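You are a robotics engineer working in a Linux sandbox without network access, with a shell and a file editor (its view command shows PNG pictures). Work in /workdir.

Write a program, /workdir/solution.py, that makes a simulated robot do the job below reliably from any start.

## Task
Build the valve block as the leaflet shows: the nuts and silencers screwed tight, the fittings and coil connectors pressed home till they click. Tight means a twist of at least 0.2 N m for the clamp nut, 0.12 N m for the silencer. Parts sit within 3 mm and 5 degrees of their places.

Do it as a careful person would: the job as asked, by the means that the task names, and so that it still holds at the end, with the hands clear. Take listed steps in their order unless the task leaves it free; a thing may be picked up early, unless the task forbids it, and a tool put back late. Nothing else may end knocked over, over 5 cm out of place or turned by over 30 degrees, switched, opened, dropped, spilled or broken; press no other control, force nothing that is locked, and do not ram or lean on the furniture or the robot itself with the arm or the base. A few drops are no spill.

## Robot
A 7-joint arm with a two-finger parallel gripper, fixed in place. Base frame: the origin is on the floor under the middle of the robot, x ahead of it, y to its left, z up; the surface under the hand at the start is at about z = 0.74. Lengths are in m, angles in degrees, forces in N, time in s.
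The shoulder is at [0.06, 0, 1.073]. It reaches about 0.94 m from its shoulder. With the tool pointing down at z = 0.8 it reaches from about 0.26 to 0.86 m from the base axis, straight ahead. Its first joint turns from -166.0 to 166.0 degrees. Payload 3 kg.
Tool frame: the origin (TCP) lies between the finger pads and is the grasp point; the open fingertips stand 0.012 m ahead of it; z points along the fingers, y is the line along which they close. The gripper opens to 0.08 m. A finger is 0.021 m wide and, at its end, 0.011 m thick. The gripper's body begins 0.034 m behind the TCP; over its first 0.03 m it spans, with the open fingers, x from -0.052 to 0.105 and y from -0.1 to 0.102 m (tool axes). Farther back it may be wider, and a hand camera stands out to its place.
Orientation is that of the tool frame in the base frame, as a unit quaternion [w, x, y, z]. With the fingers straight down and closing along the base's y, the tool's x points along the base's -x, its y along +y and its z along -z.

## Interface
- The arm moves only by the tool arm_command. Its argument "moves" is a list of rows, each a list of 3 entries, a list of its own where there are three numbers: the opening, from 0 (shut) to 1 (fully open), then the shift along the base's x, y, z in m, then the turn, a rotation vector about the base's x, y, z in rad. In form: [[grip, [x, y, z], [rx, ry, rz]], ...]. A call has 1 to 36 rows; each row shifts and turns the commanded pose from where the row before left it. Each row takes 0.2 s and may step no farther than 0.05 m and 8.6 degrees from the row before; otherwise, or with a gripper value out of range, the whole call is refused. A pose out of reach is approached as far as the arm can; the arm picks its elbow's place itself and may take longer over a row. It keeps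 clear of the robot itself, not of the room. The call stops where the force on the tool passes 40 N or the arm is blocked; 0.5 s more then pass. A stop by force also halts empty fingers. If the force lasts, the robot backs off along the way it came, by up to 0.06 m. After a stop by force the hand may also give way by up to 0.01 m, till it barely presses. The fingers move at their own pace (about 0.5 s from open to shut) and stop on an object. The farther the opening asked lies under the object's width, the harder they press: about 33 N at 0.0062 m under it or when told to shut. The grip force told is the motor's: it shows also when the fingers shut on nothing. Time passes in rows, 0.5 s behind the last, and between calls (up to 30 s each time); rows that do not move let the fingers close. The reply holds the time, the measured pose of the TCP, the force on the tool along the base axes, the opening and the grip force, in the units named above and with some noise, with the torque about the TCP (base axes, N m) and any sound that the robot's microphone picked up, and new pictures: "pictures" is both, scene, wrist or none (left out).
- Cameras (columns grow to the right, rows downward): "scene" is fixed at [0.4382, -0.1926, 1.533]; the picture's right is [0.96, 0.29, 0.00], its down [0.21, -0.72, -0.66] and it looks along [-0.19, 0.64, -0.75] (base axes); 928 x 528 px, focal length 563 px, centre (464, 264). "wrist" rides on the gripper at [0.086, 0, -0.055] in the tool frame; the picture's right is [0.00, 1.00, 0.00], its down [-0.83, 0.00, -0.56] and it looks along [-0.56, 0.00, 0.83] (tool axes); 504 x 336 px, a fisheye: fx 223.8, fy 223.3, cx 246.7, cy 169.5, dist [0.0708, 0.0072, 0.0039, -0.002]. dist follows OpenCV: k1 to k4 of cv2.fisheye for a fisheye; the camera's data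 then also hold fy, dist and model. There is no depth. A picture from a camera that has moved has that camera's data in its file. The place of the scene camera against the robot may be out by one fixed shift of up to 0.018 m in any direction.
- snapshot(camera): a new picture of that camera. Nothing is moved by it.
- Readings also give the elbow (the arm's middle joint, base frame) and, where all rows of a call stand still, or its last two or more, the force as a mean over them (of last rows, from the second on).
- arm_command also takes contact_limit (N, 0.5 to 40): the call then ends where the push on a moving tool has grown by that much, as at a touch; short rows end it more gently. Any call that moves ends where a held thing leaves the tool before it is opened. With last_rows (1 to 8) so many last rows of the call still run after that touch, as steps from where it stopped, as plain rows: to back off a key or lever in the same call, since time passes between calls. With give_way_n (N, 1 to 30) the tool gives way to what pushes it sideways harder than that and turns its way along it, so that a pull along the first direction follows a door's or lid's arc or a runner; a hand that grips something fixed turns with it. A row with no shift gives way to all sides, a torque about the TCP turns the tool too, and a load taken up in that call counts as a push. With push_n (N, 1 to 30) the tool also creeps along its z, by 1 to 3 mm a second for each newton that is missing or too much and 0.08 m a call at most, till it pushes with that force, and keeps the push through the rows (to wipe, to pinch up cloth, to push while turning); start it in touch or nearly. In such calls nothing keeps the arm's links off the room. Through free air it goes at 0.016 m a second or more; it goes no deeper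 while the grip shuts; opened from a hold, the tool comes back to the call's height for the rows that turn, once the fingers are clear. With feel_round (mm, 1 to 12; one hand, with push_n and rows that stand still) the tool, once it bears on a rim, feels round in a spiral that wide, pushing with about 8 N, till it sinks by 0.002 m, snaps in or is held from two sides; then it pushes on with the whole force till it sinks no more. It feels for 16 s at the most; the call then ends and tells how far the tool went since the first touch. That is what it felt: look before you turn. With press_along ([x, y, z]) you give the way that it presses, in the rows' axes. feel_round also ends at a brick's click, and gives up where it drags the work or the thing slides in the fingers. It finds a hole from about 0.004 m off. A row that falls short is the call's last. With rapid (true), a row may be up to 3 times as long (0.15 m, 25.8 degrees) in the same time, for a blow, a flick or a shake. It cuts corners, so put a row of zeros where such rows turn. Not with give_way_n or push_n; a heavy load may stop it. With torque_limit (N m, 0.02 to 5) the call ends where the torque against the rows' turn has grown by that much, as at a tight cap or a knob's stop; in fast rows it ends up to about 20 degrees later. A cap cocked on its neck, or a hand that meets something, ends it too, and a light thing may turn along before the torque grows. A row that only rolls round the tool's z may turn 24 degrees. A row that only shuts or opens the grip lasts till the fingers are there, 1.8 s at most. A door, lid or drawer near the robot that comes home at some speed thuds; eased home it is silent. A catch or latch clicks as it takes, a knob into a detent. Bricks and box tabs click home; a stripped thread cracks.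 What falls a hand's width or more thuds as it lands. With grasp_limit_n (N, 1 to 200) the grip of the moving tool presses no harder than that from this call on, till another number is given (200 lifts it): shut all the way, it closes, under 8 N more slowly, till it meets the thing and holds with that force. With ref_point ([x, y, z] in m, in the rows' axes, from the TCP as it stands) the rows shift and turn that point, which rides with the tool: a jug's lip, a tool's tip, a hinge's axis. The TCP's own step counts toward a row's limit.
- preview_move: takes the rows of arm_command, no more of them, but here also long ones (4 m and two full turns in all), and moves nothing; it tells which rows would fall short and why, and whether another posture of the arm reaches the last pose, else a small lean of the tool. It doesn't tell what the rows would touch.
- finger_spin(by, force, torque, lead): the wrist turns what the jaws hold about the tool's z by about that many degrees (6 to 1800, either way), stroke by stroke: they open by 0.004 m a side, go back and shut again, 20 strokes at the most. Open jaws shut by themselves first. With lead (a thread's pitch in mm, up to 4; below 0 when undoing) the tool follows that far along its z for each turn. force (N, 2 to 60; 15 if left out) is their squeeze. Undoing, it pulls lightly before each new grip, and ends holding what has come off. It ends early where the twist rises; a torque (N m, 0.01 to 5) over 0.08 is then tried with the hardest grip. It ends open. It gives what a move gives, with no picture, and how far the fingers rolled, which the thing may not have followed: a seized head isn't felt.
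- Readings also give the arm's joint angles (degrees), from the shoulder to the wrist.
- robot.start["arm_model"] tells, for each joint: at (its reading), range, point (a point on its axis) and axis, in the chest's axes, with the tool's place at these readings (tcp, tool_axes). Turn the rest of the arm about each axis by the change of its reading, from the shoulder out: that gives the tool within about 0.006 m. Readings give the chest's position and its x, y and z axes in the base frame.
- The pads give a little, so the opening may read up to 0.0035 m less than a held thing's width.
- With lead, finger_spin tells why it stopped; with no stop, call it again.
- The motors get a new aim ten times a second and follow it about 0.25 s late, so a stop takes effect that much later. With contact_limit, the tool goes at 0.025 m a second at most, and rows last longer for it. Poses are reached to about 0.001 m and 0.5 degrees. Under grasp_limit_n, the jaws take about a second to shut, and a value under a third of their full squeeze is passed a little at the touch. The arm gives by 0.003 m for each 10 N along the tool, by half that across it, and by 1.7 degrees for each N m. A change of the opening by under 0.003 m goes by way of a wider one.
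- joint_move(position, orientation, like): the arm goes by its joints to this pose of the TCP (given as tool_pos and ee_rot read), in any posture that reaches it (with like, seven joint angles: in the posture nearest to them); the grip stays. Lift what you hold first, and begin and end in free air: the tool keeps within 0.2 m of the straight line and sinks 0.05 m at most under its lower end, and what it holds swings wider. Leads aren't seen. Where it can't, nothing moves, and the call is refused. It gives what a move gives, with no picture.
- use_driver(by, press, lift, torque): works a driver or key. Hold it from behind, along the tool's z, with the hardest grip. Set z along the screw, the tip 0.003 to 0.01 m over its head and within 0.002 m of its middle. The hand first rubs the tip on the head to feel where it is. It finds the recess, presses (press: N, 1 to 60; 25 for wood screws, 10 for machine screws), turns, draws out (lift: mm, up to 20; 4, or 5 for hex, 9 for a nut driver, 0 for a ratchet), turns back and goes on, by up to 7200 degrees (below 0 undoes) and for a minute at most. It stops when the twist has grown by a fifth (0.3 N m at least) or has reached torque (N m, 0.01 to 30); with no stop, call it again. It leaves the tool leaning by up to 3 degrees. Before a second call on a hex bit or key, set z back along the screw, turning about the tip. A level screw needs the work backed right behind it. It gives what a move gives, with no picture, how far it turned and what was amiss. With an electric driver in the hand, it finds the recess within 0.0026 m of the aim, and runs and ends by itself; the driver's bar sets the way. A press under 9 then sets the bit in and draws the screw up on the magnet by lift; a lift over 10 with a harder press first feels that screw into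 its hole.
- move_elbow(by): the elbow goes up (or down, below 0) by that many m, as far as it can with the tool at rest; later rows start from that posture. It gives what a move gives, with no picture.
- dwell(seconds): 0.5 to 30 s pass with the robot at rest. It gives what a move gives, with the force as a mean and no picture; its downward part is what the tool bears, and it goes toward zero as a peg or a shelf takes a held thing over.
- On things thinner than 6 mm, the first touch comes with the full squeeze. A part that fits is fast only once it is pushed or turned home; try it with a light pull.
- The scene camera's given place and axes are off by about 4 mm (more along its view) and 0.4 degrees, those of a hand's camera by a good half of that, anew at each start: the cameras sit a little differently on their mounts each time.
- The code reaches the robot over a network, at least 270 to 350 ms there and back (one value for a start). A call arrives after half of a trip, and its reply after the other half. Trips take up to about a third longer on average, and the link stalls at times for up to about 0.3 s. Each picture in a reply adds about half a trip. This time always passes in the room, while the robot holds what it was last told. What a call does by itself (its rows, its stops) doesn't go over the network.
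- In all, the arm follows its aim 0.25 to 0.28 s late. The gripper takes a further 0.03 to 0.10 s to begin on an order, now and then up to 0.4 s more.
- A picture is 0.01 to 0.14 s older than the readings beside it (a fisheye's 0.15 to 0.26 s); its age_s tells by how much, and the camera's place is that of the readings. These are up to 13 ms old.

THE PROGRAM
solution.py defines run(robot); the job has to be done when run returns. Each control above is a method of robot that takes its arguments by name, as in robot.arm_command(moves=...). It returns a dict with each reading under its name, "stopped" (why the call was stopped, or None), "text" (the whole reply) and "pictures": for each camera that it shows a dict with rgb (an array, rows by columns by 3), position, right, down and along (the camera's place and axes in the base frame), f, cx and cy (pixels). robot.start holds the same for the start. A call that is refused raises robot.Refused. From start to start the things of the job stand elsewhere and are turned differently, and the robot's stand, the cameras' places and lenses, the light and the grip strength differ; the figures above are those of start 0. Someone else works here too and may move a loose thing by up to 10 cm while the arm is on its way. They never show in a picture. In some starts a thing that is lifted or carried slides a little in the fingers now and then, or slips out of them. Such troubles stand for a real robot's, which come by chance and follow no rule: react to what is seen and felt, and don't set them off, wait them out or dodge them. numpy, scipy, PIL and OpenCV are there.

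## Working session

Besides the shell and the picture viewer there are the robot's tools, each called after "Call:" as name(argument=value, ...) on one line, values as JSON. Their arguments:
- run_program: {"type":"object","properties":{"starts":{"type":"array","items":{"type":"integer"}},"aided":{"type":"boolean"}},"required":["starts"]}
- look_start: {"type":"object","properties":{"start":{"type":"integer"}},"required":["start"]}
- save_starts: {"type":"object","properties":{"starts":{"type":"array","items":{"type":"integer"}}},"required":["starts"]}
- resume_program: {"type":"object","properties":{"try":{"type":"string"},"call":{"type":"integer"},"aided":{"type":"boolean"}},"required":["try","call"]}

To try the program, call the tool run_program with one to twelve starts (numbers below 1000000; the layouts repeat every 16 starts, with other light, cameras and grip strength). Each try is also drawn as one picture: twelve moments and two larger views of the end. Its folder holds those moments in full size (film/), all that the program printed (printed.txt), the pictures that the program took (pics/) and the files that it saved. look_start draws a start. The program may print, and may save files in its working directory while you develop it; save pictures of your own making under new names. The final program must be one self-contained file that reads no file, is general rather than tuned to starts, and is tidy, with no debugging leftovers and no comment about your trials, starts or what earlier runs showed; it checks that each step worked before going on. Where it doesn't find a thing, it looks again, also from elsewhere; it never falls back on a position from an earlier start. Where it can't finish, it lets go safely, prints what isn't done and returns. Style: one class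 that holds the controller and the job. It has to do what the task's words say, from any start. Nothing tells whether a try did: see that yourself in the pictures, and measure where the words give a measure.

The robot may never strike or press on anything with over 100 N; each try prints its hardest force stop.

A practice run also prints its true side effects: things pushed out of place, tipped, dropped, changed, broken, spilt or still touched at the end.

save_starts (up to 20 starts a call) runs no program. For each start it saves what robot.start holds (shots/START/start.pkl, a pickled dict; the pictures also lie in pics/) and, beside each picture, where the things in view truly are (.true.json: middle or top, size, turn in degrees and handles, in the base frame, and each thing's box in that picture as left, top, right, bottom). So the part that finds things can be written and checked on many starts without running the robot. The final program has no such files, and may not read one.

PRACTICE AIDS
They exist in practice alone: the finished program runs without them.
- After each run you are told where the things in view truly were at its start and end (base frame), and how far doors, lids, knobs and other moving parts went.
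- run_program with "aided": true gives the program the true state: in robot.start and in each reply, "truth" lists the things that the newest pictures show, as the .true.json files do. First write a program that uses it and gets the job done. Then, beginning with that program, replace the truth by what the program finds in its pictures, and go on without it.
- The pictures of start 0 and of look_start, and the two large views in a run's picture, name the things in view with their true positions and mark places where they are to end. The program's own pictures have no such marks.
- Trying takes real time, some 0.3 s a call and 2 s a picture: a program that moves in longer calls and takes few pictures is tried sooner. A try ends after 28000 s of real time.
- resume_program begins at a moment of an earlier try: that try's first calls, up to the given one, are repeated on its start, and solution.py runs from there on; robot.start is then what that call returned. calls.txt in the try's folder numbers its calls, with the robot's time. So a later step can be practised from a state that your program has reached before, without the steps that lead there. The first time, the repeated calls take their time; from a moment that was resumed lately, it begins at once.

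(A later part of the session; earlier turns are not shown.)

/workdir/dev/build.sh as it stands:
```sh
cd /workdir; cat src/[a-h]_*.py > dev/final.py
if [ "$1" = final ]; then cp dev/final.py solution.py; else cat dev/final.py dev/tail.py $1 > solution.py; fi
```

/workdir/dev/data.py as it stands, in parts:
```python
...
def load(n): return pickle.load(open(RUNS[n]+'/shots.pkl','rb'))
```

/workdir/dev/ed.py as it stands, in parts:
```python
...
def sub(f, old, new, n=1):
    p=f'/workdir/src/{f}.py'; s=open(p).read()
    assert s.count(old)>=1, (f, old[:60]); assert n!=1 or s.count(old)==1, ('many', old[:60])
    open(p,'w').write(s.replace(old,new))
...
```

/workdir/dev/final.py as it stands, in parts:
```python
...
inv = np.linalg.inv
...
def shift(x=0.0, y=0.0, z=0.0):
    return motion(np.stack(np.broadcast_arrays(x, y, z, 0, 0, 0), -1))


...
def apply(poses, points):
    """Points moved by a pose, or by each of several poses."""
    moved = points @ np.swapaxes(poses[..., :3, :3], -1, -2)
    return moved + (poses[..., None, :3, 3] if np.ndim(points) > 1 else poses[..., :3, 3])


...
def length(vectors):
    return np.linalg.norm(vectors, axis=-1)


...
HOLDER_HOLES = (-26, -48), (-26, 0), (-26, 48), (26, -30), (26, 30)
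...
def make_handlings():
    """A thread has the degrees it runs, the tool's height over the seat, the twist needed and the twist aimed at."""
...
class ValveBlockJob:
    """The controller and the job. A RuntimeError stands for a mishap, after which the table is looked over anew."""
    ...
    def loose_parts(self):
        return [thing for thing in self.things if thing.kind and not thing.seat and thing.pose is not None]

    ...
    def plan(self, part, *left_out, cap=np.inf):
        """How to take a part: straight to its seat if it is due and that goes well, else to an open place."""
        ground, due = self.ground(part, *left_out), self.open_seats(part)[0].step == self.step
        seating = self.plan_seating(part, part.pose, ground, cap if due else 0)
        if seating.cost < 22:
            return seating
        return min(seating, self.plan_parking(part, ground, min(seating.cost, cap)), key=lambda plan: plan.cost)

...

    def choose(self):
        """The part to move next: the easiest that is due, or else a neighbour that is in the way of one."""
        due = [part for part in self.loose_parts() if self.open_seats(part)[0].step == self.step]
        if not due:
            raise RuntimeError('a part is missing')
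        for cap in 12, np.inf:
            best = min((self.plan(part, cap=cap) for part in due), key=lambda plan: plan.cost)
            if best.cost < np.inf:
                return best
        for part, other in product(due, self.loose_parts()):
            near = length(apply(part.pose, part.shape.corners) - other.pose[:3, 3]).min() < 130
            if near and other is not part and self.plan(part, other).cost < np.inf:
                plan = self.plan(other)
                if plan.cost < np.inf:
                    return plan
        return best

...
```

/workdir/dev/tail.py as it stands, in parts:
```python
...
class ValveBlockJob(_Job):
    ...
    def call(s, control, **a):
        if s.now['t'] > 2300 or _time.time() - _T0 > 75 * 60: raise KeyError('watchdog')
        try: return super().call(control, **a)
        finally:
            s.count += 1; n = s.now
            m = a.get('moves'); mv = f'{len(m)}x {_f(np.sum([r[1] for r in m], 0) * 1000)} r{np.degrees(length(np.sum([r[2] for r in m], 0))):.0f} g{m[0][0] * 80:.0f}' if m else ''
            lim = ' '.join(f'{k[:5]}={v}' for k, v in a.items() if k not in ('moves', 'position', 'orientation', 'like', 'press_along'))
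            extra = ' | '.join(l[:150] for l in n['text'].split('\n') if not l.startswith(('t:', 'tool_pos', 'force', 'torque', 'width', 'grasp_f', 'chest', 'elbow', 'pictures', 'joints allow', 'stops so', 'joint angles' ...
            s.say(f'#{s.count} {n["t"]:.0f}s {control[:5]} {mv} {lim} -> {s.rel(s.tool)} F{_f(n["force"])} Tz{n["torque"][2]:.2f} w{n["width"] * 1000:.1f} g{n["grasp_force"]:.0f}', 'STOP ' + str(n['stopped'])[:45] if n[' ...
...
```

```bash
cd /workdir; cp dev/bak/solution_042.py solution.py; sed -n 1,145p src/g_plan.py
```

```text
# Grasps

RELEASE_GAP = 7
STEP = 8  # the turn between two readings of the twist
PATIENCE = 40  # for work without headway, in moves; a mishap counts as four


def handling(holds, symmetry, entry, push, rest=0, lean=33, thread=None,
             steady=True, topples=False, askew=40, clicks=False):
    """How a kind of part is grasped and seated.

    Each hold is the axis along which the fingers close, a width, the middle of the contact and a cost. The
    part looks the same after a turn by its symmetry. At a cost the hand may come askew; the part then turns
    square between the fingers. The part meets its seat at the entry height and, pushed, sinks to its rest.
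    On the table it may stand steadily or not, and may have to be toppled from its edge onto its foot.
    """
    holds = [(*middle, *90 * np.cross(Y, axis), width, cost) for axis, width, middle, cost in holds]
    pad_spots = (0, 7, 0), (0, 3, 1), (0, 9.5, 2), (5, 7, 2), (-5, 7, 2), (5, 9.5, 3), (-5, 9.5, 3)
    gaps = [(16, 0, 0, 0), (9, 0, 0, 2.5), (5, 0, 0, 7)]
    gaps += [(gap, side * slant, side * skew, askew)
             for gap, slant, skew in ((16, 20, 0), (14, 0, 20), (24, 0, 30)) for side in (-1, 1)]
    table = np.array([(*hold, flip, tilt, *spot, *gap) for hold, flip, tilt, spot, gap
                      in product(holds, (0, 180), range(-180, 180, 10), pad_spots, gaps)])
    width, cost, flip, tilt, aside, ahead, off_middle, gap, slant, skew, awkward = table.T[6:]
    contacts, pads = motion(table[:, :6]) @ down(0, 0, 0, flip, tilt), shift(-aside, 0, -ahead)
    return Record(grasps=contacts @ pads, approaches=contacts @ turn(X, slant) @ turn(Z, skew) @ pads,
                  square=slant + skew == 0, widths=width, openings=width + gap, costs=cost + off_middle + awkward,
                  twins=turn(Z, np.arange(0, 360, symmetry)), entry=entry, push=push, rest=rest, lean=lean,
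                  thread=thread, steady=steady, topples=topples, clicks=clicks)


def make_handlings():
    """A thread has the degrees it runs, the tool's height over the seat, the twist needed and the twist aimed at."""
    block = [(Y, 56, (0, 0, 15), 0.5), (Z, 26.2, (0, -12, 13), 4), (X, 22, (0, 0, 20), 4)]
    block += [(X, 22, (0, y, 16), 1 + abs(y) / 8) for y in (-12, 0, 12)]
    valve = handling(block + [(Y, 20.9, (0, 17.3, 33.5), 0), (X, 20.8, (0, 17.3, 33.5), 2)], 360, 8, 12, askew=18)
    bar = [(Y, 16, (x, 0, 7), abs(x) / 12) for x in (0, 9, 16, 23, -16, 35, -35, 50, -50)]
    bar += [(Y, 16, (x, 0, 8.5), 4) for x in (0, 16, -16)] + [(Z, 9.7, (x, 1, 5), abs(x) / 12) for x in (0, 30, -30)]
    silencer = [(Y, 24.4, (0, 0, 19), 0), (Y, 18.6, (0, 0, 34), 6), (Z, 46.5, (0, 0, 23), 9)]
    fitting = [(Y, 14, (0, 0, 19.5), 0), (Y, 14, (0, 0, 24), 1), (Z, 32, (0, 0, 16), 9)]
    return {
        'silencer': handling(silencer, 15, 7, 4, 3, steady=False,
                             thread=Record(run=1060, height=29, needed=0.12, aim=0.17)),
        'fitting': handling(fitting, 15, 9, 10, steady=False, clicks=True),
        'red valve': valve, 'green valve': valve, 'blue valve': valve,
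        'blanking block': handling(block, 180, 8, 12, askew=18),
        'clamp bar': handling(bar, 180, 23, 10, lean=12, topples=True, askew=np.inf),
        'nut': handling([(Y, 26.8, (0, 0, 8), 0), (Z, 16, (0, 0, 8), 9)], 15, 14, 4, 6,
                        thread=Record(run=2100, height=18, needed=0.2, aim=0.29)),
        'connector': handling([(Y, 21.6, (0, 0, 12), 0), (Z, 26, (0, 0, 13), 9)], 90, 7, 10, askew=18, clicks=True),
    }


def is_tight(thread, twists):
    """Whether the twist has twice passed its aim, or is as much as the fingers can give before they slip."""
    return (sum(twist > thread.aim for twist in twists) > 1
            or len(twists) > (12 if max(twists, default=0) > 1.2 * thread.needed else 40))


def make_seats():
    """The places on the manifold, with the leaflet's steps that fill them."""
    steps = ([('silencer', *port, 24) for port in SILENCER_PORTS],
             [('fitting', *port, 22) for port in FITTING_PORTS],
             [(name, x, 16, BLOCK_TOP) for name, x in STATIONS.items()],
             [('clamp bar', 0, 10, 57.5)],
             [('nut', *stud, 67.5) for stud in STUDS],
             [('connector', x, 33.3, BLOCK_TOP + 40) for name, x in STATIONS.items() if 'valve' in name])
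    return [Record(name=name, place=shift(*place), step=number, part=None, done=False, turned=0.0, twist=None)
            for number, step in enumerate(steps, 2) for name, *place in step]


def fits_in_hand(part, index):
    """Whether a grasp leaves the part touched by the pads alone."""
    kind, opening = part.kind, round(part.kind.openings[index])
    closing, coming = hand_points(round(kind.widths[index] + 4), opening), hand_points(opening, opening)
    points = np.r_[apply(kind.grasps[index], closing[length(closing) < 130]),
                   apply(kind.approaches[index], coming[length(coming) < 130])]
    return all((points @ body.planes[:, :3].T + body.planes[:, 3]).max(1).min() > 1.2 for body in part.shape.solids)


def releasing_hand(width):
    return hand_points(round(width), round(width + RELEASE_GAP))


def least_lean(grasps, poses, limit, extras=0.0):
    """For each grasp, the least that its lean costs with the part at any of the poses."""
    ways, index = np.unique(grasps[:, :3, 2].round(4), axis=0, return_inverse=True)
    return (lean_costs(-ways @ poses[:, 2, :3].T, limit) + extras).min(1, initial=np.inf)[index.ravel()]


def plan_move(arm, ground, part, pose, goals=None, extras=0.0, lean=MAX_LEAN, cap=np.inf):
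    """The cheapest grasp that works where a part lies and, if there are goals, at one of them."""
    kind, starts = part.kind, pose @ part.kind.twins
    ahead = np.zeros(len(kind.costs)) if goals is None else least_lean(kind.grasps, goals, lean, extras)
    bounds = kind.costs + least_lean(kind.approaches, starts, MAX_LEAN) + ahead
    best, order = Record(part=part, cost=np.inf), np.argsort(bounds)
    for batch in np.split(order, range(24, len(order), 24)):
        batch = batch[bounds[batch] < cap - 0.7]
        if not len(batch):
            break
        hands = [hand_points(round(kind.widths[index]), round(kind.openings[index])) for index in batch]
        tools = starts @ kind.approaches[batch, None]
        repeats = sum((length(tools[..., :3, 3] - failed[:3, 3]) < 8) & (abs(tools[..., :3, 1] @ failed[:3, 1]) > 0.9)
                      for failed in part.failures)
        picks = rate(arm, ground, tools, hands, kind.costs[batch, None] + 8 * repeats, cap=cap)
        costs = np.where(picks.min(1) + ahead[batch] < cap, picks.min(1), np.inf)
        fit = [row for row in np.flatnonzero(costs < cap) if fits_in_hand(part, batch[row])]
        if fit and goals is not None:
            costs[fit] = rate(arm, ground, goals @ kind.grasps[batch[fit], None],
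                              map(releasing_hand, kind.widths[batch[fit]]), costs[fit, None] + extras, lean, cap).min(1)
        if fit and costs[fit].min() < cap:
            row = fit[costs[fit].argmin()]
            index, cap = batch[row], costs[row]
            best = Record(part=part, cost=cap, start=starts[picks[row].argmin()], square=kind.square[index],
                          approach=kind.approaches[index], grasp=kind.grasps[index],
                          width=kind.widths[index], opening=kind.openings[index])
    return best


def plan_drag(arm, ground, part, hub):
    """Tool poses between which the shut fingers, pressed on a low part, can draw it off a hub and into the open."""
    corners, tilts = apply(part.pose, part.shape.corners), np.array([[0], [-25], [25], [45]])
    peak = corners[corners[:, 2] > corners[:, 2].max() - 1].mean(0)
    tools = (down(*peak, np.arange(0, 360, 20), tilts) @ shift(10 * np.sign(tilts), 0, -12)).reshape(-1, 4, 4)
    joints, headings = postures(arm, ground, tools)[0], turn(Z, np.arange(0, 360, 20)[:, None])
    paths = headings @ shift(np.linspace(0, 45, 6)) @ inv(headings)
    space = ground.space[cells(ground, paths @ part.pose, part.shape.edges.points)[0]]
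    gains = space[:, -1].clip(max=80).mean(1) + length(apply(paths[:, -1], peak) - hub).clip(max=200) / 4
    free = np.flatnonzero((space.min((1, 2)) >= min(space[0, 0].min(), 3)) & (np.ptp(corners[:, 2]) < 30))
    for path in paths[free[np.argsort(-gains[free])]]:
        costs = sum(rate(arm, ground, step @ tools[None], [hand_points(0, 0)])[0] for step in path)
        last, reached = solve(arm, path[-1] @ tools, joints)
        costs[~reached | (room(ground, links(arm, last)[:, 5], arm.wrist) < len(MARGINS))] = np.inf
        if costs.min() < np.inf:
            return path[[0, -1]] @ tools[costs.argmin()]
    raise RuntimeError(f'no way to take hold of the {part.name}')


def set_on(height, poses, corners):
    """Poses moved up or down till the lowest of some corners is at a height."""
    return shift(z=height - apply(poses, corners)[..., 2].min(-1)) @ poses
```

```bash
cd /workdir; cat > solution.py <<'E'
def run(robot):
    r = robot.start
    print('t', r['t'], r['tool_pos'], r['force'], r.get('heard'), r['stopped'])
    for i in range(3):
        r = robot.snapshot(camera='scene')
        print([{k: v for k, v in t.items() if 'box' not in k} for t in r['truth'] if 'silencer' in str(t)])
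E
```

```text
(no output)
```

Call:
resume_program(try="042_start502", call=27, aided=true)

```text
start 502: the program ran to its end; ended at 82 s after 3 calls; force stops 0; side effects: vb silencer on the floor; picture: runs/044_start502/film.png
truly, at the start (base frame, m): solenoid valve middle [0.702, 0.445, 0.763], turned 7.0 degrees; solenoid valve middle [0.577, 0.382, 0.763], turned -167.0 degrees; blanking block middle [0.79, 0.261, 0.753], turned -98.0 degrees; solenoid valve middle [0.725, 0.31, 0.763], turned -18.0 degrees; clamp bar middle [0.694, 0.154, 0.745], turned -89.0 degrees; clamp nut middle [0.813, 0.047, 0.748], turned 73.0 degrees; clamp nut middle [0.792, -0.097, 0.748], turned 99.0 degrees; silencer middle [0.722, -0.065, 0.763], turned -2.0 degrees; silencer middle [0.597, -0.163, 0.763], turned -82.0 degrees; push-in fitting middle [0.502, -0.153, 0.756], turned 116.0 degrees; push-in fitting middle [0.509, -0.011, 0.756], turned -90.0 degrees; push-in fitting middle [0.508, 0.088, 0.756], turned 78.0 degrees; coil connector middle [0.787, 0.193, 0.753], turned 44.0 degrees; coil connector middle [0.771, 0.372, 0.753], turned 114.0 degrees; coil connector middle [0.816, 0.411, 0.753], turned 42.0 degrees; valve manifold middle [0.59, 0.165, 0.78], turned -90.0 degrees
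truly, at the end (base frame, m): solenoid valve middle [0.702, 0.445, 0.763], turned 7.0 degrees; solenoid valve middle [0.577, 0.382, 0.763], turned -167.0 degrees; blanking block middle [0.79, 0.261, 0.753], turned -98.0 degrees; solenoid valve middle [0.725, 0.31, 0.763], turned -18.0 degrees; clamp bar middle [0.694, 0.154, 0.745], turned -89.0 degrees; clamp nut middle [0.813, 0.047, 0.748], turned 73.0 degrees; clamp nut middle [0.792, -0.097, 0.748], turned 99.0 degrees; silencer middle [0.684, 0.457, 0.013], turned -150.0 degrees; silencer middle [0.597, -0.163, 0.763], turned -82.0 degrees; push-in fitting middle [0.502, -0.153, 0.756], turned 116.0 degrees; push-in fitting middle [0.509, -0.011, 0.756], turned -90.0 degrees; push-in fitting middle [0.508, 0.088, 0.756], turned 78.0 degrees; coil connector middle [0.787, 0.193, 0.753], turned 44.0 degrees; coil connector middle [0.771, 0.372, 0.753], turned 114.0 degrees; coil connector middle [0.816, 0.411, 0.753], turned 42.0 degrees; parts holder middle [0.615, -0.08, 0.748], turned -90.0 degrees
t 80.2 [0.7227, -0.0658, 0.8399] [-0.3, 0.0, 0.0] thud None
[{'name': 'silencer', 'centre': [0.597, -0.163, 0.763], 'size': [0.025, 0.025, 0.047], 'yaw': -82.0, 'tilt': 0, 'foot_top_z': [0.74, 0.787]}]
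[{'name': 'silencer', 'centre': [0.656, 0.36, 0.058], 'size': [0.025, 0.025, 0.047], 'yaw': 138.0, 'tilt': 115, 'foot_top_z': [0.033, 0.083]}, {'name': 'silencer', 'centre': [0.597, -0.163, 0.763], 'size': [0.025, 0.025, 0.047], 'yaw': -82.0, 'tilt': 0, 'foot_top_z': [0.74, 0.787]}]
[{'name': 'silencer', 'centre': [0.684, 0.457, 0.013], 'size': [0.025, 0.025, 0.047], 'yaw': -153.0, 'tilt': 91, 'foot_top_z': [-0.005, 0.03]}, {'name': 'silencer', 'centre': [0.597, -0.163, 0.763], 'size': [0.025, 0.025, 0.047], 'yaw': -82.0, 'tilt': 0, 'foot_top_z': [0.74, 0.787]}]
```

```bash
cd /workdir; cp dev/bak/solution_042.py solution.py
```

```text
(no output)
```

```bash
cd /workdir/dev; cat > e6.py <<'E'
from ed import *
sub('h_job', '''    def choose(self):
        """The part to move next: the easiest that is due, or else a neighbour that is in the way of one."""
''', '''    def leans_on_holder(self, part):
        """Whether a part that topples easily is right against the holder, yet not in one of its holes."""
        if part.kind.steady or self.holder.pose is None:
            return False
        points = apply(inv(self.holder.pose) @ part.pose, part.shape.faces.points)
        planes = self.holder.shape.solids[0].planes
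        in_hole = length(points[:, :2].mean(0) - np.array(HOLDER_HOLES)).min() < 5
        return (points @ planes[:, :3].T + planes[:, 3]).max(1).min() < 4 and not in_hole

    def free_holder_first(self, plan):
        """The plan or, if it may jolt the holder, one that first takes away a part which would then fall over."""
        if not plan.seats and not plan.part.kind.steady and not self.leans_on_holder(plan.part):
            for part in filter(self.leans_on_holder, self.loose_parts()):
                if len(part.failures) < 2 and (first := self.plan(part)).cost < np.inf:
                    return first
        return plan

    def choose(self):
        """The part to move next: the easiest that is due, or else a neighbour that is in the way of one."""
''')
sub('h_job', '''            if best.cost < np.inf:
                return best
        for part, other''', '''            if best.cost < np.inf:
                return self.free_holder_first(best)
        for part, other''')
E
python e6.py; cd ..; grep -n "HOLDER_HOLES =" -r src; grep -n "faces" src/b_models.py src/a_geometry.py | head; sed -i "s/s.now\['t'\] > 2300/s.now['t'] > globals().get('_LIMIT', 2300)/" dev/tail.py; echo "_LIMIT = 520" > /tmp/lim.py; sh dev/build.sh /tmp/lim.py; python -m py_compile solution.py; awk 'length>120' dev/final.py | wc -l
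cd dev; OMP_NUM_THREADS=1 python - <<'E'
from view import *
j=Record(holder=Record(pose=np.eye(4),shape=SH['holder']))
K=make_handlings()
for name in 'fitting','silencer':
    p=Record(kind=K[name],shape=SH[name])
    for P in [shift(*HOLDER_HOLES[0],8),shift(*HOLDER_HOLES[1],8),shift(50,72,6),shift(54,0,0),shift(58,0,0),shift(64,0,0),shift(70,0,0),shift(0,0,16)@SH[name].rests[1]]:
        p.pose=P; print(name,P[:3,3].round(),ValveBlockJob.leans_on_holder(j,p))
E
```

```text
src/b_models.py:33:HOLDER_HOLES = (-26, -48), (-26, 0), (-26, 48), (26, -30), (26, 30)
src/b_models.py:91:    """For each eye: points on the faces and edges that it sees, the faces' colours, and the worth of both."""
src/b_models.py:92:    faces, edges, eyes = shape.faces, shape.edges, eyes[:, None]
src/b_models.py:93:    facing = (unit(eyes - faces.points) * faces.normals).sum(-1).clip(0)
src/b_models.py:94:    areas = facing * faces.size * in_sight(shape.solids, faces.points, eyes)
src/b_models.py:99:    points = np.concatenate([faces.points[spots], edges.points[lines], (edges.points + edges.ways)[lines]], 1)
src/b_models.py:100:    return np.float32(points.swapaxes(1, 2)), faces.colour[spots], np.c_[areas.sum(1), lengths.sum(1)]
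src/b_models.py:114:                   faces=face_points(solids, 600), edges=edge_points(solids, step),
src/b_models.py:116:    shape.faces.size[shape.faces.colour == shape.key] *= stress
src/a_geometry.py:76:    """Convex solid with its bounding planes, triangles, and edges with the faces that meet there."""
src/a_geometry.py:117:    """Points along the edges, with their directions, adjoining faces and shares of length."""
0
fitting [-26. -48.   8.] False
fitting [-26.   0.   8.] False
fitting [50. 72.  6.] True
fitting [54.  0.  0.] True
fitting [58.  0.  0.] False
fitting [64.  0.  0.] False
fitting [70.  0.  0.] False
fitting [-16.   0.  23.] True
silencer [-26. -48.   8.] False
silencer [-26.   0.   8.] False
silencer [50. 72.  6.] True
silencer [54.  0.  0.] True
silencer [58.  0.  0.] True
silencer [64.  0.  0.] False
silencer [70.  0.  0.] False
silencer [-23.   0.  28.] True
```

Call:
resume_program(try="042_start503", call=0)

```text
refused: call: 1 to 545 in that try
```

```bash
cd /workdir; cat dev/short.sh; ls runs/*/start.pkl | tail -3; ls shots | head -30; ls shots/503 2>/dev/null
```

```text
sed -E 's/ lean ([0-9]+)[v^] yaw/ l\1 y/g; s/stopped in row/row/; s/: the torque grew.*/ TQ/; s/: the force on the tool.*/ TOUCH/; s/ +mean force: / mF/; s/\[0.0 0.0 0.0\] //; s/0.13999999999999999/.14/; s/arm_c //' | cut -c1-${1:-170}
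runs/041_start420/start.pkl
runs/041_start421/start.pkl
runs/041_start423/start.pkl
0
1
10
11
12
13
14
15
16
17
18
19
2
20
21
22
23
24
25
26
27
28
29
3
30
31
33
34
35
38
```

Call:
save_starts(starts=[503])

```text
shots/503: start.pkl, pics/000_scene.true.json, pics/000_wrist.true.json
```

```bash
cd /workdir; cat > /tmp/lim.py <<'E'
_LIMIT = 500
_run = run
class _Proxy:
    def __init__(s, robot):
        s.robot = robot; s.start = _pickle.load(open('/workdir/shots/503/start.pkl', 'rb'))
    def __getattr__(s, n): return getattr(s.robot, n)
def run(robot): _run(_Proxy(robot))
E
sh dev/build.sh /tmp/lim.py
```

```text
(no output)
```

Call:
resume_program(try="042_start503", call=1)

```text
start 503: the program ran to its end; ended at 504 s after 244 calls; force stops 0; side effects: none; picture: runs/046_start503/film.png
truly, at the start (base frame, m): solenoid valve middle [0.155, 0.612, 0.763], turned 72.0 degrees; solenoid valve middle [0.275, 0.674, 0.763], turned -11.0 degrees; blanking block middle [0.188, 0.705, 0.753], turned -26.0 degrees; solenoid valve middle [0.066, 0.609, 0.763], turned 15.0 degrees; clamp bar middle [0.408, 0.456, 0.757], turned 138.0 degrees; clamp nut middle [0.51, 0.476, 0.748], turned -88.0 degrees; clamp nut middle [0.352, 0.654, 0.748], turned -59.0 degrees; silencer middle [0.45, 0.582, 0.763], turned -46.0 degrees; silencer middle [0.315, 0.249, 0.763], turned -158.0 degrees; push-in fitting middle [0.476, 0.515, 0.756], turned 77.0 degrees; push-in fitting middle [0.45, 0.16, 0.762], turned 25.0 degrees; push-in fitting middle [0.517, 0.347, 0.756], turned 45.0 degrees; coil connector middle [0.233, 0.587, 0.753], turned 99.0 degrees; coil connector middle [0.008, 0.58, 0.753], turned 159.0 degrees; coil connector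 middle [0.202, 0.807, 0.753], turned 146.0 degrees; valve manifold middle [0.265, 0.428, 0.78], turned -45.0 degrees
truly, at the end (base frame, m): solenoid valve middle [0.155, 0.612, 0.763], turned 72.0 degrees; solenoid valve middle [0.275, 0.674, 0.763], turned -11.0 degrees; blanking block middle [0.188, 0.705, 0.753], turned -26.0 degrees; solenoid valve middle [0.066, 0.609, 0.763], turned 15.0 degrees; clamp bar middle [0.408, 0.456, 0.757], turned 138.0 degrees; clamp nut middle [0.51, 0.476, 0.748], turned -88.0 degrees; clamp nut middle [0.352, 0.654, 0.748], turned -59.0 degrees; silencer middle [0.158, 0.493, 0.787], turned 84.0 degrees; silencer middle [0.58, 0.394, 0.752], turned -128.0 degrees; push-in fitting middle [0.476, 0.515, 0.756], turned 77.0 degrees; push-in fitting middle [0.504, 0.246, 0.763], turned 45.0 degrees; push-in fitting middle [0.517, 0.347, 0.756], turned 45.0 degrees; coil connector middle [0.233, 0.587, 0.753], turned 99.0 degrees; coil connector middle [0.008, 0.58, 0.753], turned 159.0 degrees; coil connector middle [0.202, 0.807, 0.753], turned 146.0 degrees; parts holder middle [0.464, 0.244, 0.748], turned -46.0 degrees
Setback: the silencer is not where it was.
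Setback: the silencer slipped out of the fingers.
n.start @ plan.approach, 30, plan.opening)
    ~~~~~~~^^^^^^^^^^^^^^^^^^^^^^^^^^^^^^^^^^^^^^^^^^^^^^
  File "solution.py", line 1180, in go
    self.glide(stop, 80)
    ~~~~~~~~~~^^^^^^^^^^
  File "solution.py", line 1121, in glide
    stopped = self.call('arm_command', moves=[row] * min(36, rows - first), **limits)
  File "solution.py", line 1855, in call
    if s.now['t'] > globals().get('_LIMIT', 2300) or _time.time() - _T0 > 75 * 60: raise KeyError('watchdog')
                                                                                   ^^^^^^^^^^^^^^^^^^^^^^^^^^
KeyError: 'watchdog'

twists [0.32] real 479
t 504 calls 244 cpu 144
```

```bash
cd /workdir; cp dev/bak/solution_042.py solution.py; ls runs | tail -2; grep -v "^ *#\|settle" runs/045_start503/log.txt | grep -v "refit\|>plan\|let_go" | cut -c1-170 | head -150
```

```text
044_start502
046_start503grep: runs/045_start503/log.txt: No such file or directory
```

```bash
cd /workdir; grep -v "^ *#\|settle" runs/046_start503/log.txt | grep -v "refit\|>plan\|let_go" | cut -c1-170 | sed -n 20,170p
```

```text
    identify q0.47 seen1.58 [319.4 -58.0 5.3] lean 5^ yaw -124.2
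    identify q0.57 seen1.98 [-251.0 141.5 0.1] lean 0^ yaw -161.2
     leaflet [-13.7 290.3 1.2] lean 0^ yaw -1.6 [531 709 874]
     manifold [-0.0 0.0 0.0] lean 0^ yaw 0.0 [265 428 780]
     holder [270.0 10.9 0.0] lean 0^ yaw -1.3 [464 245 749]
     clamp bar [81.9 121.5 10.7] lean 6^ yaw 3.0 [409 456 755]
     rest [19.8 135.0 -0.0] lean 0^ yaw -179.8 [375 509 746]
     red valve [-269.2 -13.5 0.1] lean 0^ yaw 60.5 [65 609 763]
     green valve [-167.4 181.1 0.1] lean 0^ yaw 34.3 [275 674 763]
     blue valve [-208.6 52.3 0.1] lean 0^ yaw -242.9 [155 612 763]
     nut [138.9 206.9 0.1] lean 0^ yaw -129.4 [510 476 748]
     nut [-99.1 221.1 0.1] lean 0^ yaw -47.9 [351 654 748]
     silencer [160.9 -91.1 0.0] lean 0^ yaw -132.2 [315 250 763]
     silencer [20.4 239.6 -0.0] lean 0^ yaw -84.6 [449 583 763]
     connector [-135.2 89.3 0.1] lean 0^ yaw 55.3 [233 587 753]
     connector [-289.1 -74.1 0.1] lean 0^ yaw 24.3 [8 580 753]
     connector [-312.9 223.5 0.1] lean 0^ yaw 9.9 [202 807 753]
     fitting [87.0 210.5 -0.0] lean 0^ yaw -152.7 [476 515 756]
     fitting [234.9 121.2 0.0] lean 0^ yaw -164.8 [517 347 756]
     fitting [319.4 -58.0 5.3] lean 5^ yaw -124.2 [451 160 761]
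     blanking block [-251.0 141.5 0.1] lean 0^ yaw -161.2 [188 705 753]
 <survey   cpu 18.9
<get_bearings  cpu 27.9
>choose
 <plan plan silencer cost 1.2 seats True w24/40 at [160.9 -91.1 26.0] lean 0v yaw -222.2 cpu 1.4
 <plan plan silencer cost 0.9 seats True w24/40 at [20.4 239.6 26.0] lean 0v yaw -264.6 cpu 1.0
<choose plan silencer cost 0.9 seats True w24/40 at [20.4 239.6 26.0] lean 0v yaw -264.6 cpu 2.4
>move plan silencer cost 0.9 seats True w24/40 at [20.4 239.6 26.0] lean 0v yaw -264.6
 >inspect silencer [20.4 239.6 -0.0] lean 0^ yaw -84.6  40.400
    identify q0.70 seen1.18 [21.4 239.6 -0.0] lean 0^ yaw -86.4
 <inspect  silencer [21.4 239.6 -0.0] lean 0^ yaw -84.6 cpu 0.8
 <plan plan silencer cost 0.9 seats True w24/40 at [21.4 239.6 26.0] lean 0v yaw -264.6 cpu 1.0
 >pick plan silencer cost 0.9 seats True w24/40 at [21.4 239.6 26.0] lean 0v yaw -264.6
   grasp [0.3 0.0 26.1] [-0.000 0.000 -1.000]
 >insert
    grasp [0.5 0.1 26.6] [0.001 -0.004 -1.000]
    grasp [0.4 -0.1 26.2] [-0.005 -0.002 -1.000]
  >press_home 
  <press_home True cpu 0.0
  >leave_in seat silencer -121
<move  plan silencer cost 0.9 seats True w24/40 at [20.8 239.4 26.0] lean 0v yaw -264.6 cpu 3.9
>screw seat silencer -121
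 >check_seated  
>choose
 <plan plan silencer cost 1.7 seats True w24/40 at [160.7 -91.7 26.0] lean 0v yaw -222.5 cpu 1.0
<choose plan silencer cost 1.7 seats True w24/40 at [160.7 -91.7 26.0] lean 0v yaw -222.5 cpu 1.0
>move plan silencer cost 1.7 seats True w24/40 at [160.7 -91.7 26.0] lean 0v yaw -222.5
 >inspect silencer [160.7 -91.7 0.0] lean 0^ yaw -132.5  40.400
    identify q0.71 seen1.18 [160.9 -91.6 0.0] lean 0^ yaw -41.0
 <inspect  silencer [160.9 -91.6 0.0] lean 0^ yaw -132.5 cpu 0.8
 <plan plan silencer cost 1.7 seats True w24/40 at [160.9 -91.6 26.0] lean 0v yaw -222.5 cpu 1.1
 >pick plan silencer cost 1.7 seats True w24/40 at [160.9 -91.6 26.0] lean 0v yaw -222.5
  MISHAP the silencer is not where it was
<move  plan silencer cost 1.7 seats True w24/40 at [160.7 -91.7 26.0] lean 0v yaw -222.5 cpu 2.4
>survey 
   identify q0.83 seen2.57 [270.2 10.0 0.0] lean 0^ yaw -1.5
   identify q0.80 seen2.69 [82.7 121.3 11.3] lean 6^ yaw 2.7
   identify q0.69 seen1.90 [20.6 135.4 -0.0] lean 0^ yaw -180.3
   identify q0.72 seen2.40 [-269.2 -11.6 0.1] lean 0^ yaw 60.3
   identify q0.66 seen2.90 [-166.5 182.6 0.1] lean 0^ yaw 34.3
   identify q0.69 seen2.96 [-208.4 54.1 0.1] lean 0^ yaw -243.4
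   identify q0.64 seen2.85 [-97.8 222.4 0.1] lean 0^ yaw -119.6
   identify q0.64 seen2.16 [140.2 206.9 0.1] lean 0^ yaw -268.6
   identify q0.65 seen1.76 [201.4 -88.1 16.2] lean 80v yaw -175.2
   identify q0.60 seen2.90 [-135.0 90.7 0.1] lean 0^ yaw -35.1
   identify q0.65 seen1.86 [-289.3 -72.2 0.1] lean 0^ yaw 25.4
   identify q0.53 seen1.88 [-312.2 225.6 0.1] lean 0^ yaw 9.2
   identify q0.48 seen3.16 [88.4 210.9 -0.0] lean 0^ yaw -16.9
   identify q0.50 seen2.63 [235.6 120.6 0.0] lean 0^ yaw -223.3
   identify q0.47 seen1.36 [321.3 -58.7 4.3] lean 4^ yaw -202.1
   identify q0.50 seen2.29 [-250.4 143.5 0.1] lean 0^ yaw -161.4
    leaflet [-12.0 290.8 1.2] lean 0^ yaw -2.0 [531 709 874]
    manifold [0.0 0.0 0.0] lean 0^ yaw 0.0 [265 428 780]
    holder [270.2 10.0 0.0] lean 0^ yaw -1.5 [464 245 749]
    clamp bar [82.7 121.3 11.3] lean 6^ yaw 2.7 [409 456 756]
    rest [20.6 135.4 -0.0] lean 0^ yaw -180.3 [375 509 746]
    red valve [-269.2 -11.6 0.1] lean 0^ yaw 60.3 [65 609 763]
    green valve [-166.5 182.6 0.1] lean 0^ yaw 34.3 [275 674 763]
    blue valve [-208.4 54.1 0.1] lean 0^ yaw -243.4 [155 612 763]
    nut [-97.8 222.4 0.1] lean 0^ yaw -119.6 [352 654 748]
    nut [140.2 206.9 0.1] lean 0^ yaw -268.6 [510 476 748]
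    silencer [201.4 -88.1 16.2] lean 80v yaw -175.2 [329 238 752]
    silencer [-121.3 -29.4 24.0] lean 0^ yaw 0.0 [158 492 787]
    connector [-135.0 90.7 0.1] lean 0^ yaw -35.1 [233 587 753]
    connector [-289.3 -72.2 0.1] lean 0^ yaw 25.4 [8 579 753]
    connector [-312.2 225.6 0.1] lean 0^ yaw 9.2 [201 807 753]
    fitting [88.4 210.9 -0.0] lean 0^ yaw -16.9 [476 515 756]
    fitting [235.6 120.6 0.0] lean 0^ yaw -223.3 [517 348 756]
    fitting [321.3 -58.7 4.3] lean 4^ yaw -202.1 [453 159 760]
    blanking block [-250.4 143.5 0.1] lean 0^ yaw -161.4 [188 706 753]
<survey   cpu 15.7
>choose
 <plan plan silencer cost inf seats False cpu 0.3
 <plan plan silencer cost 43.9 seats False w24/40 at [182.7 -89.6 19.9] lean 0v yaw -175.2 cpu 1.4
 <plan plan fitting cost 18.6 seats False w14/30 at [323.4 -59.4 35.2] lean 4v yaw -262.1 cpu 1.5
<choose plan fitting cost 18.6 seats False w14/30 at [323.4 -59.4 35.2] lean 4v yaw -262.1 cpu 3.2
>move plan fitting cost 18.6 seats False w14/30 at [323.4 -59.4 35.2] lean 4v yaw -262.1
 >inspect fitting [321.3 -58.7 4.3] lean 4^ yaw -202.1  30.000
    identify q0.69 seen1.47 [318.0 -58.3 3.8] lean 6^ yaw -176.8
    identify q0.65 seen4.22 [318.3 -60.4 6.8] lean 6^ yaw -125.3
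 <inspect  fitting [318.3 -60.4 6.8] lean 6^ yaw -201.9 cpu 3.5
 <plan plan fitting cost 18.2 seats False w14/30 at [321.6 -60.5 37.6] lean 6v yaw -262.0 cpu 1.9
 >pick plan fitting cost 18.2 seats False w14/30 at [321.6 -60.5 37.6] lean 6v yaw -262.0
   grasp [0.1 0.0 31.0] [-0.000 -0.000 -1.000]
 >park
  >choose_place
  <choose_place release [297.0 39.2 6.5] lean 0^ yaw -61.5 spare 0 end [297.0 39.2 6.5] lean 0^ yaw -61.5 cpu 1.4
    grasp [0.3 -0.0 30.9] [-0.008 0.007 -1.000]
<move  plan fitting cost 18.6 seats False w14/30 at [323.4 -59.4 35.2] lean 4v yaw -262.1 cpu 8.2
>choose
 <plan plan silencer cost inf seats False cpu 0.4
 <plan plan silencer cost 43.9 seats False w24/40 at [182.7 -89.6 19.9] lean 0v yaw -175.2 cpu 1.3
<choose plan silencer cost 43.9 seats False w24/40 at [182.7 -89.6 19.9] lean 0v yaw -175.2 cpu 1.6
>move plan silencer cost 43.9 seats False w24/40 at [182.7 -89.6 19.9] lean 0v yaw -175.2
 >inspect silencer [201.4 -88.1 16.2] lean 80v yaw -175.2  40.400
    identify q0.73 seen1.19 [201.0 -88.3 16.2] lean 80v yaw -175.1
    identify q0.72 seen3.55 [201.1 -88.3 16.2] lean 80v yaw -175.1
 <inspect  silencer [201.1 -88.3 16.2] lean 80v yaw -175.1 cpu 3.5
 <plan plan silencer cost 43.9 seats False w24/40 at [182.4 -89.8 19.9] lean 0v yaw -175.1 cpu 1.4
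 >pick plan silencer cost 43.9 seats False w24/40 at [182.4 -89.8 19.9] lean 0v yaw -175.1
   grasp [18.4 0.0 3.7] [-0.985 0.000 0.174]
 >park
  >choose_place
  <choose_place release [271.5 187.6 12.2] lean 90v yaw -210.2 spare 0 end [271.5 187.6 12.2] lean 90v yaw -210.2 cpu 2.0
    grasp [18.6 -0.0 3.8] [-0.979 -0.002 0.204]
<move  plan silencer cost 43.9 seats False w24/40 at [182.7 -89.6 19.9] lean 0v yaw -175.2 cpu 8.0
>choose
 <plan plan silencer cost inf seats False cpu 0.5
 <plan plan silencer cost 34.1 seats False w24/40 at [250.9 199.5 20.4] lean 30v yaw -210.2 cpu 1.1
<choose plan silencer cost 34.1 seats False w24/40 at [250.9 199.5 20.4] lean 30v yaw -210.2 cpu 1.6
>move plan silencer cost 34.1 seats False w24/40 at [250.9 199.5 20.4] lean 30v yaw -210.2
 >inspect silencer [271.5 187.6 12.2] lean 90v yaw -210.2  40.400
    identify q0.67 seen1.16 [269.3 188.3 16.2] lean 80v yaw -209.7
    identify q0.70 seen3.40 [269.5 188.6 16.2] lean 80v yaw -209.4
 <inspect  silencer [269.5 188.6 16.2] lean 80v yaw -209.4 cpu 2.9
 <plan plan silencer cost 43.2 seats False w24/40 at [252.1 198.4 19.8] lean 10v yaw -209.4 cpu 1.4
 >pick plan silencer cost 43.2 seats False w24/40 at [252.1 198.4 19.8] lean 10v yaw -209.4
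   grasp [18.8 0.0 6.8] [-1.000 0.000 0.000]
 >park
  >choose_place
  <choose_place release [271.5 187.6 12.2] lean 90v yaw -210.2 spare 0 end [271.5 187.6 12.2] lean 90v yaw -210.2 cpu 2.0
    grasp [18.3 0.0 7.2] [-1.000 -0.004 -0.008]
<move  plan silencer cost 34.1 seats False w24/40 at [250.9 199.5 20.4] lean 30v yaw -210.2 cpu 7.3
>choose
 <plan plan silencer cost inf seats False cpu 0.3
 <plan plan silencer cost 34.1 seats False w24/40 at [250.9 199.5 20.4] lean 30v yaw -210.2 cpu 1.1
<choose plan silencer cost 34.1 seats False w24/40 at [250.9 199.5 20.4] lean 30v yaw -210.2 cpu 1.4
>move plan silencer cost 34.1 seats False w24/40 at [250.9 199.5 20.4] lean 30v yaw -210.2
 >inspect silencer [271.5 187.6 12.2] lean 90v yaw -210.2  40.400
    identify q0.65 seen1.18 [272.2 186.4 12.2] lean 90v yaw -210.6
    identify q0.68 seen3.62 [272.2 186.5 12.2] lean 90v yaw -210.5
```

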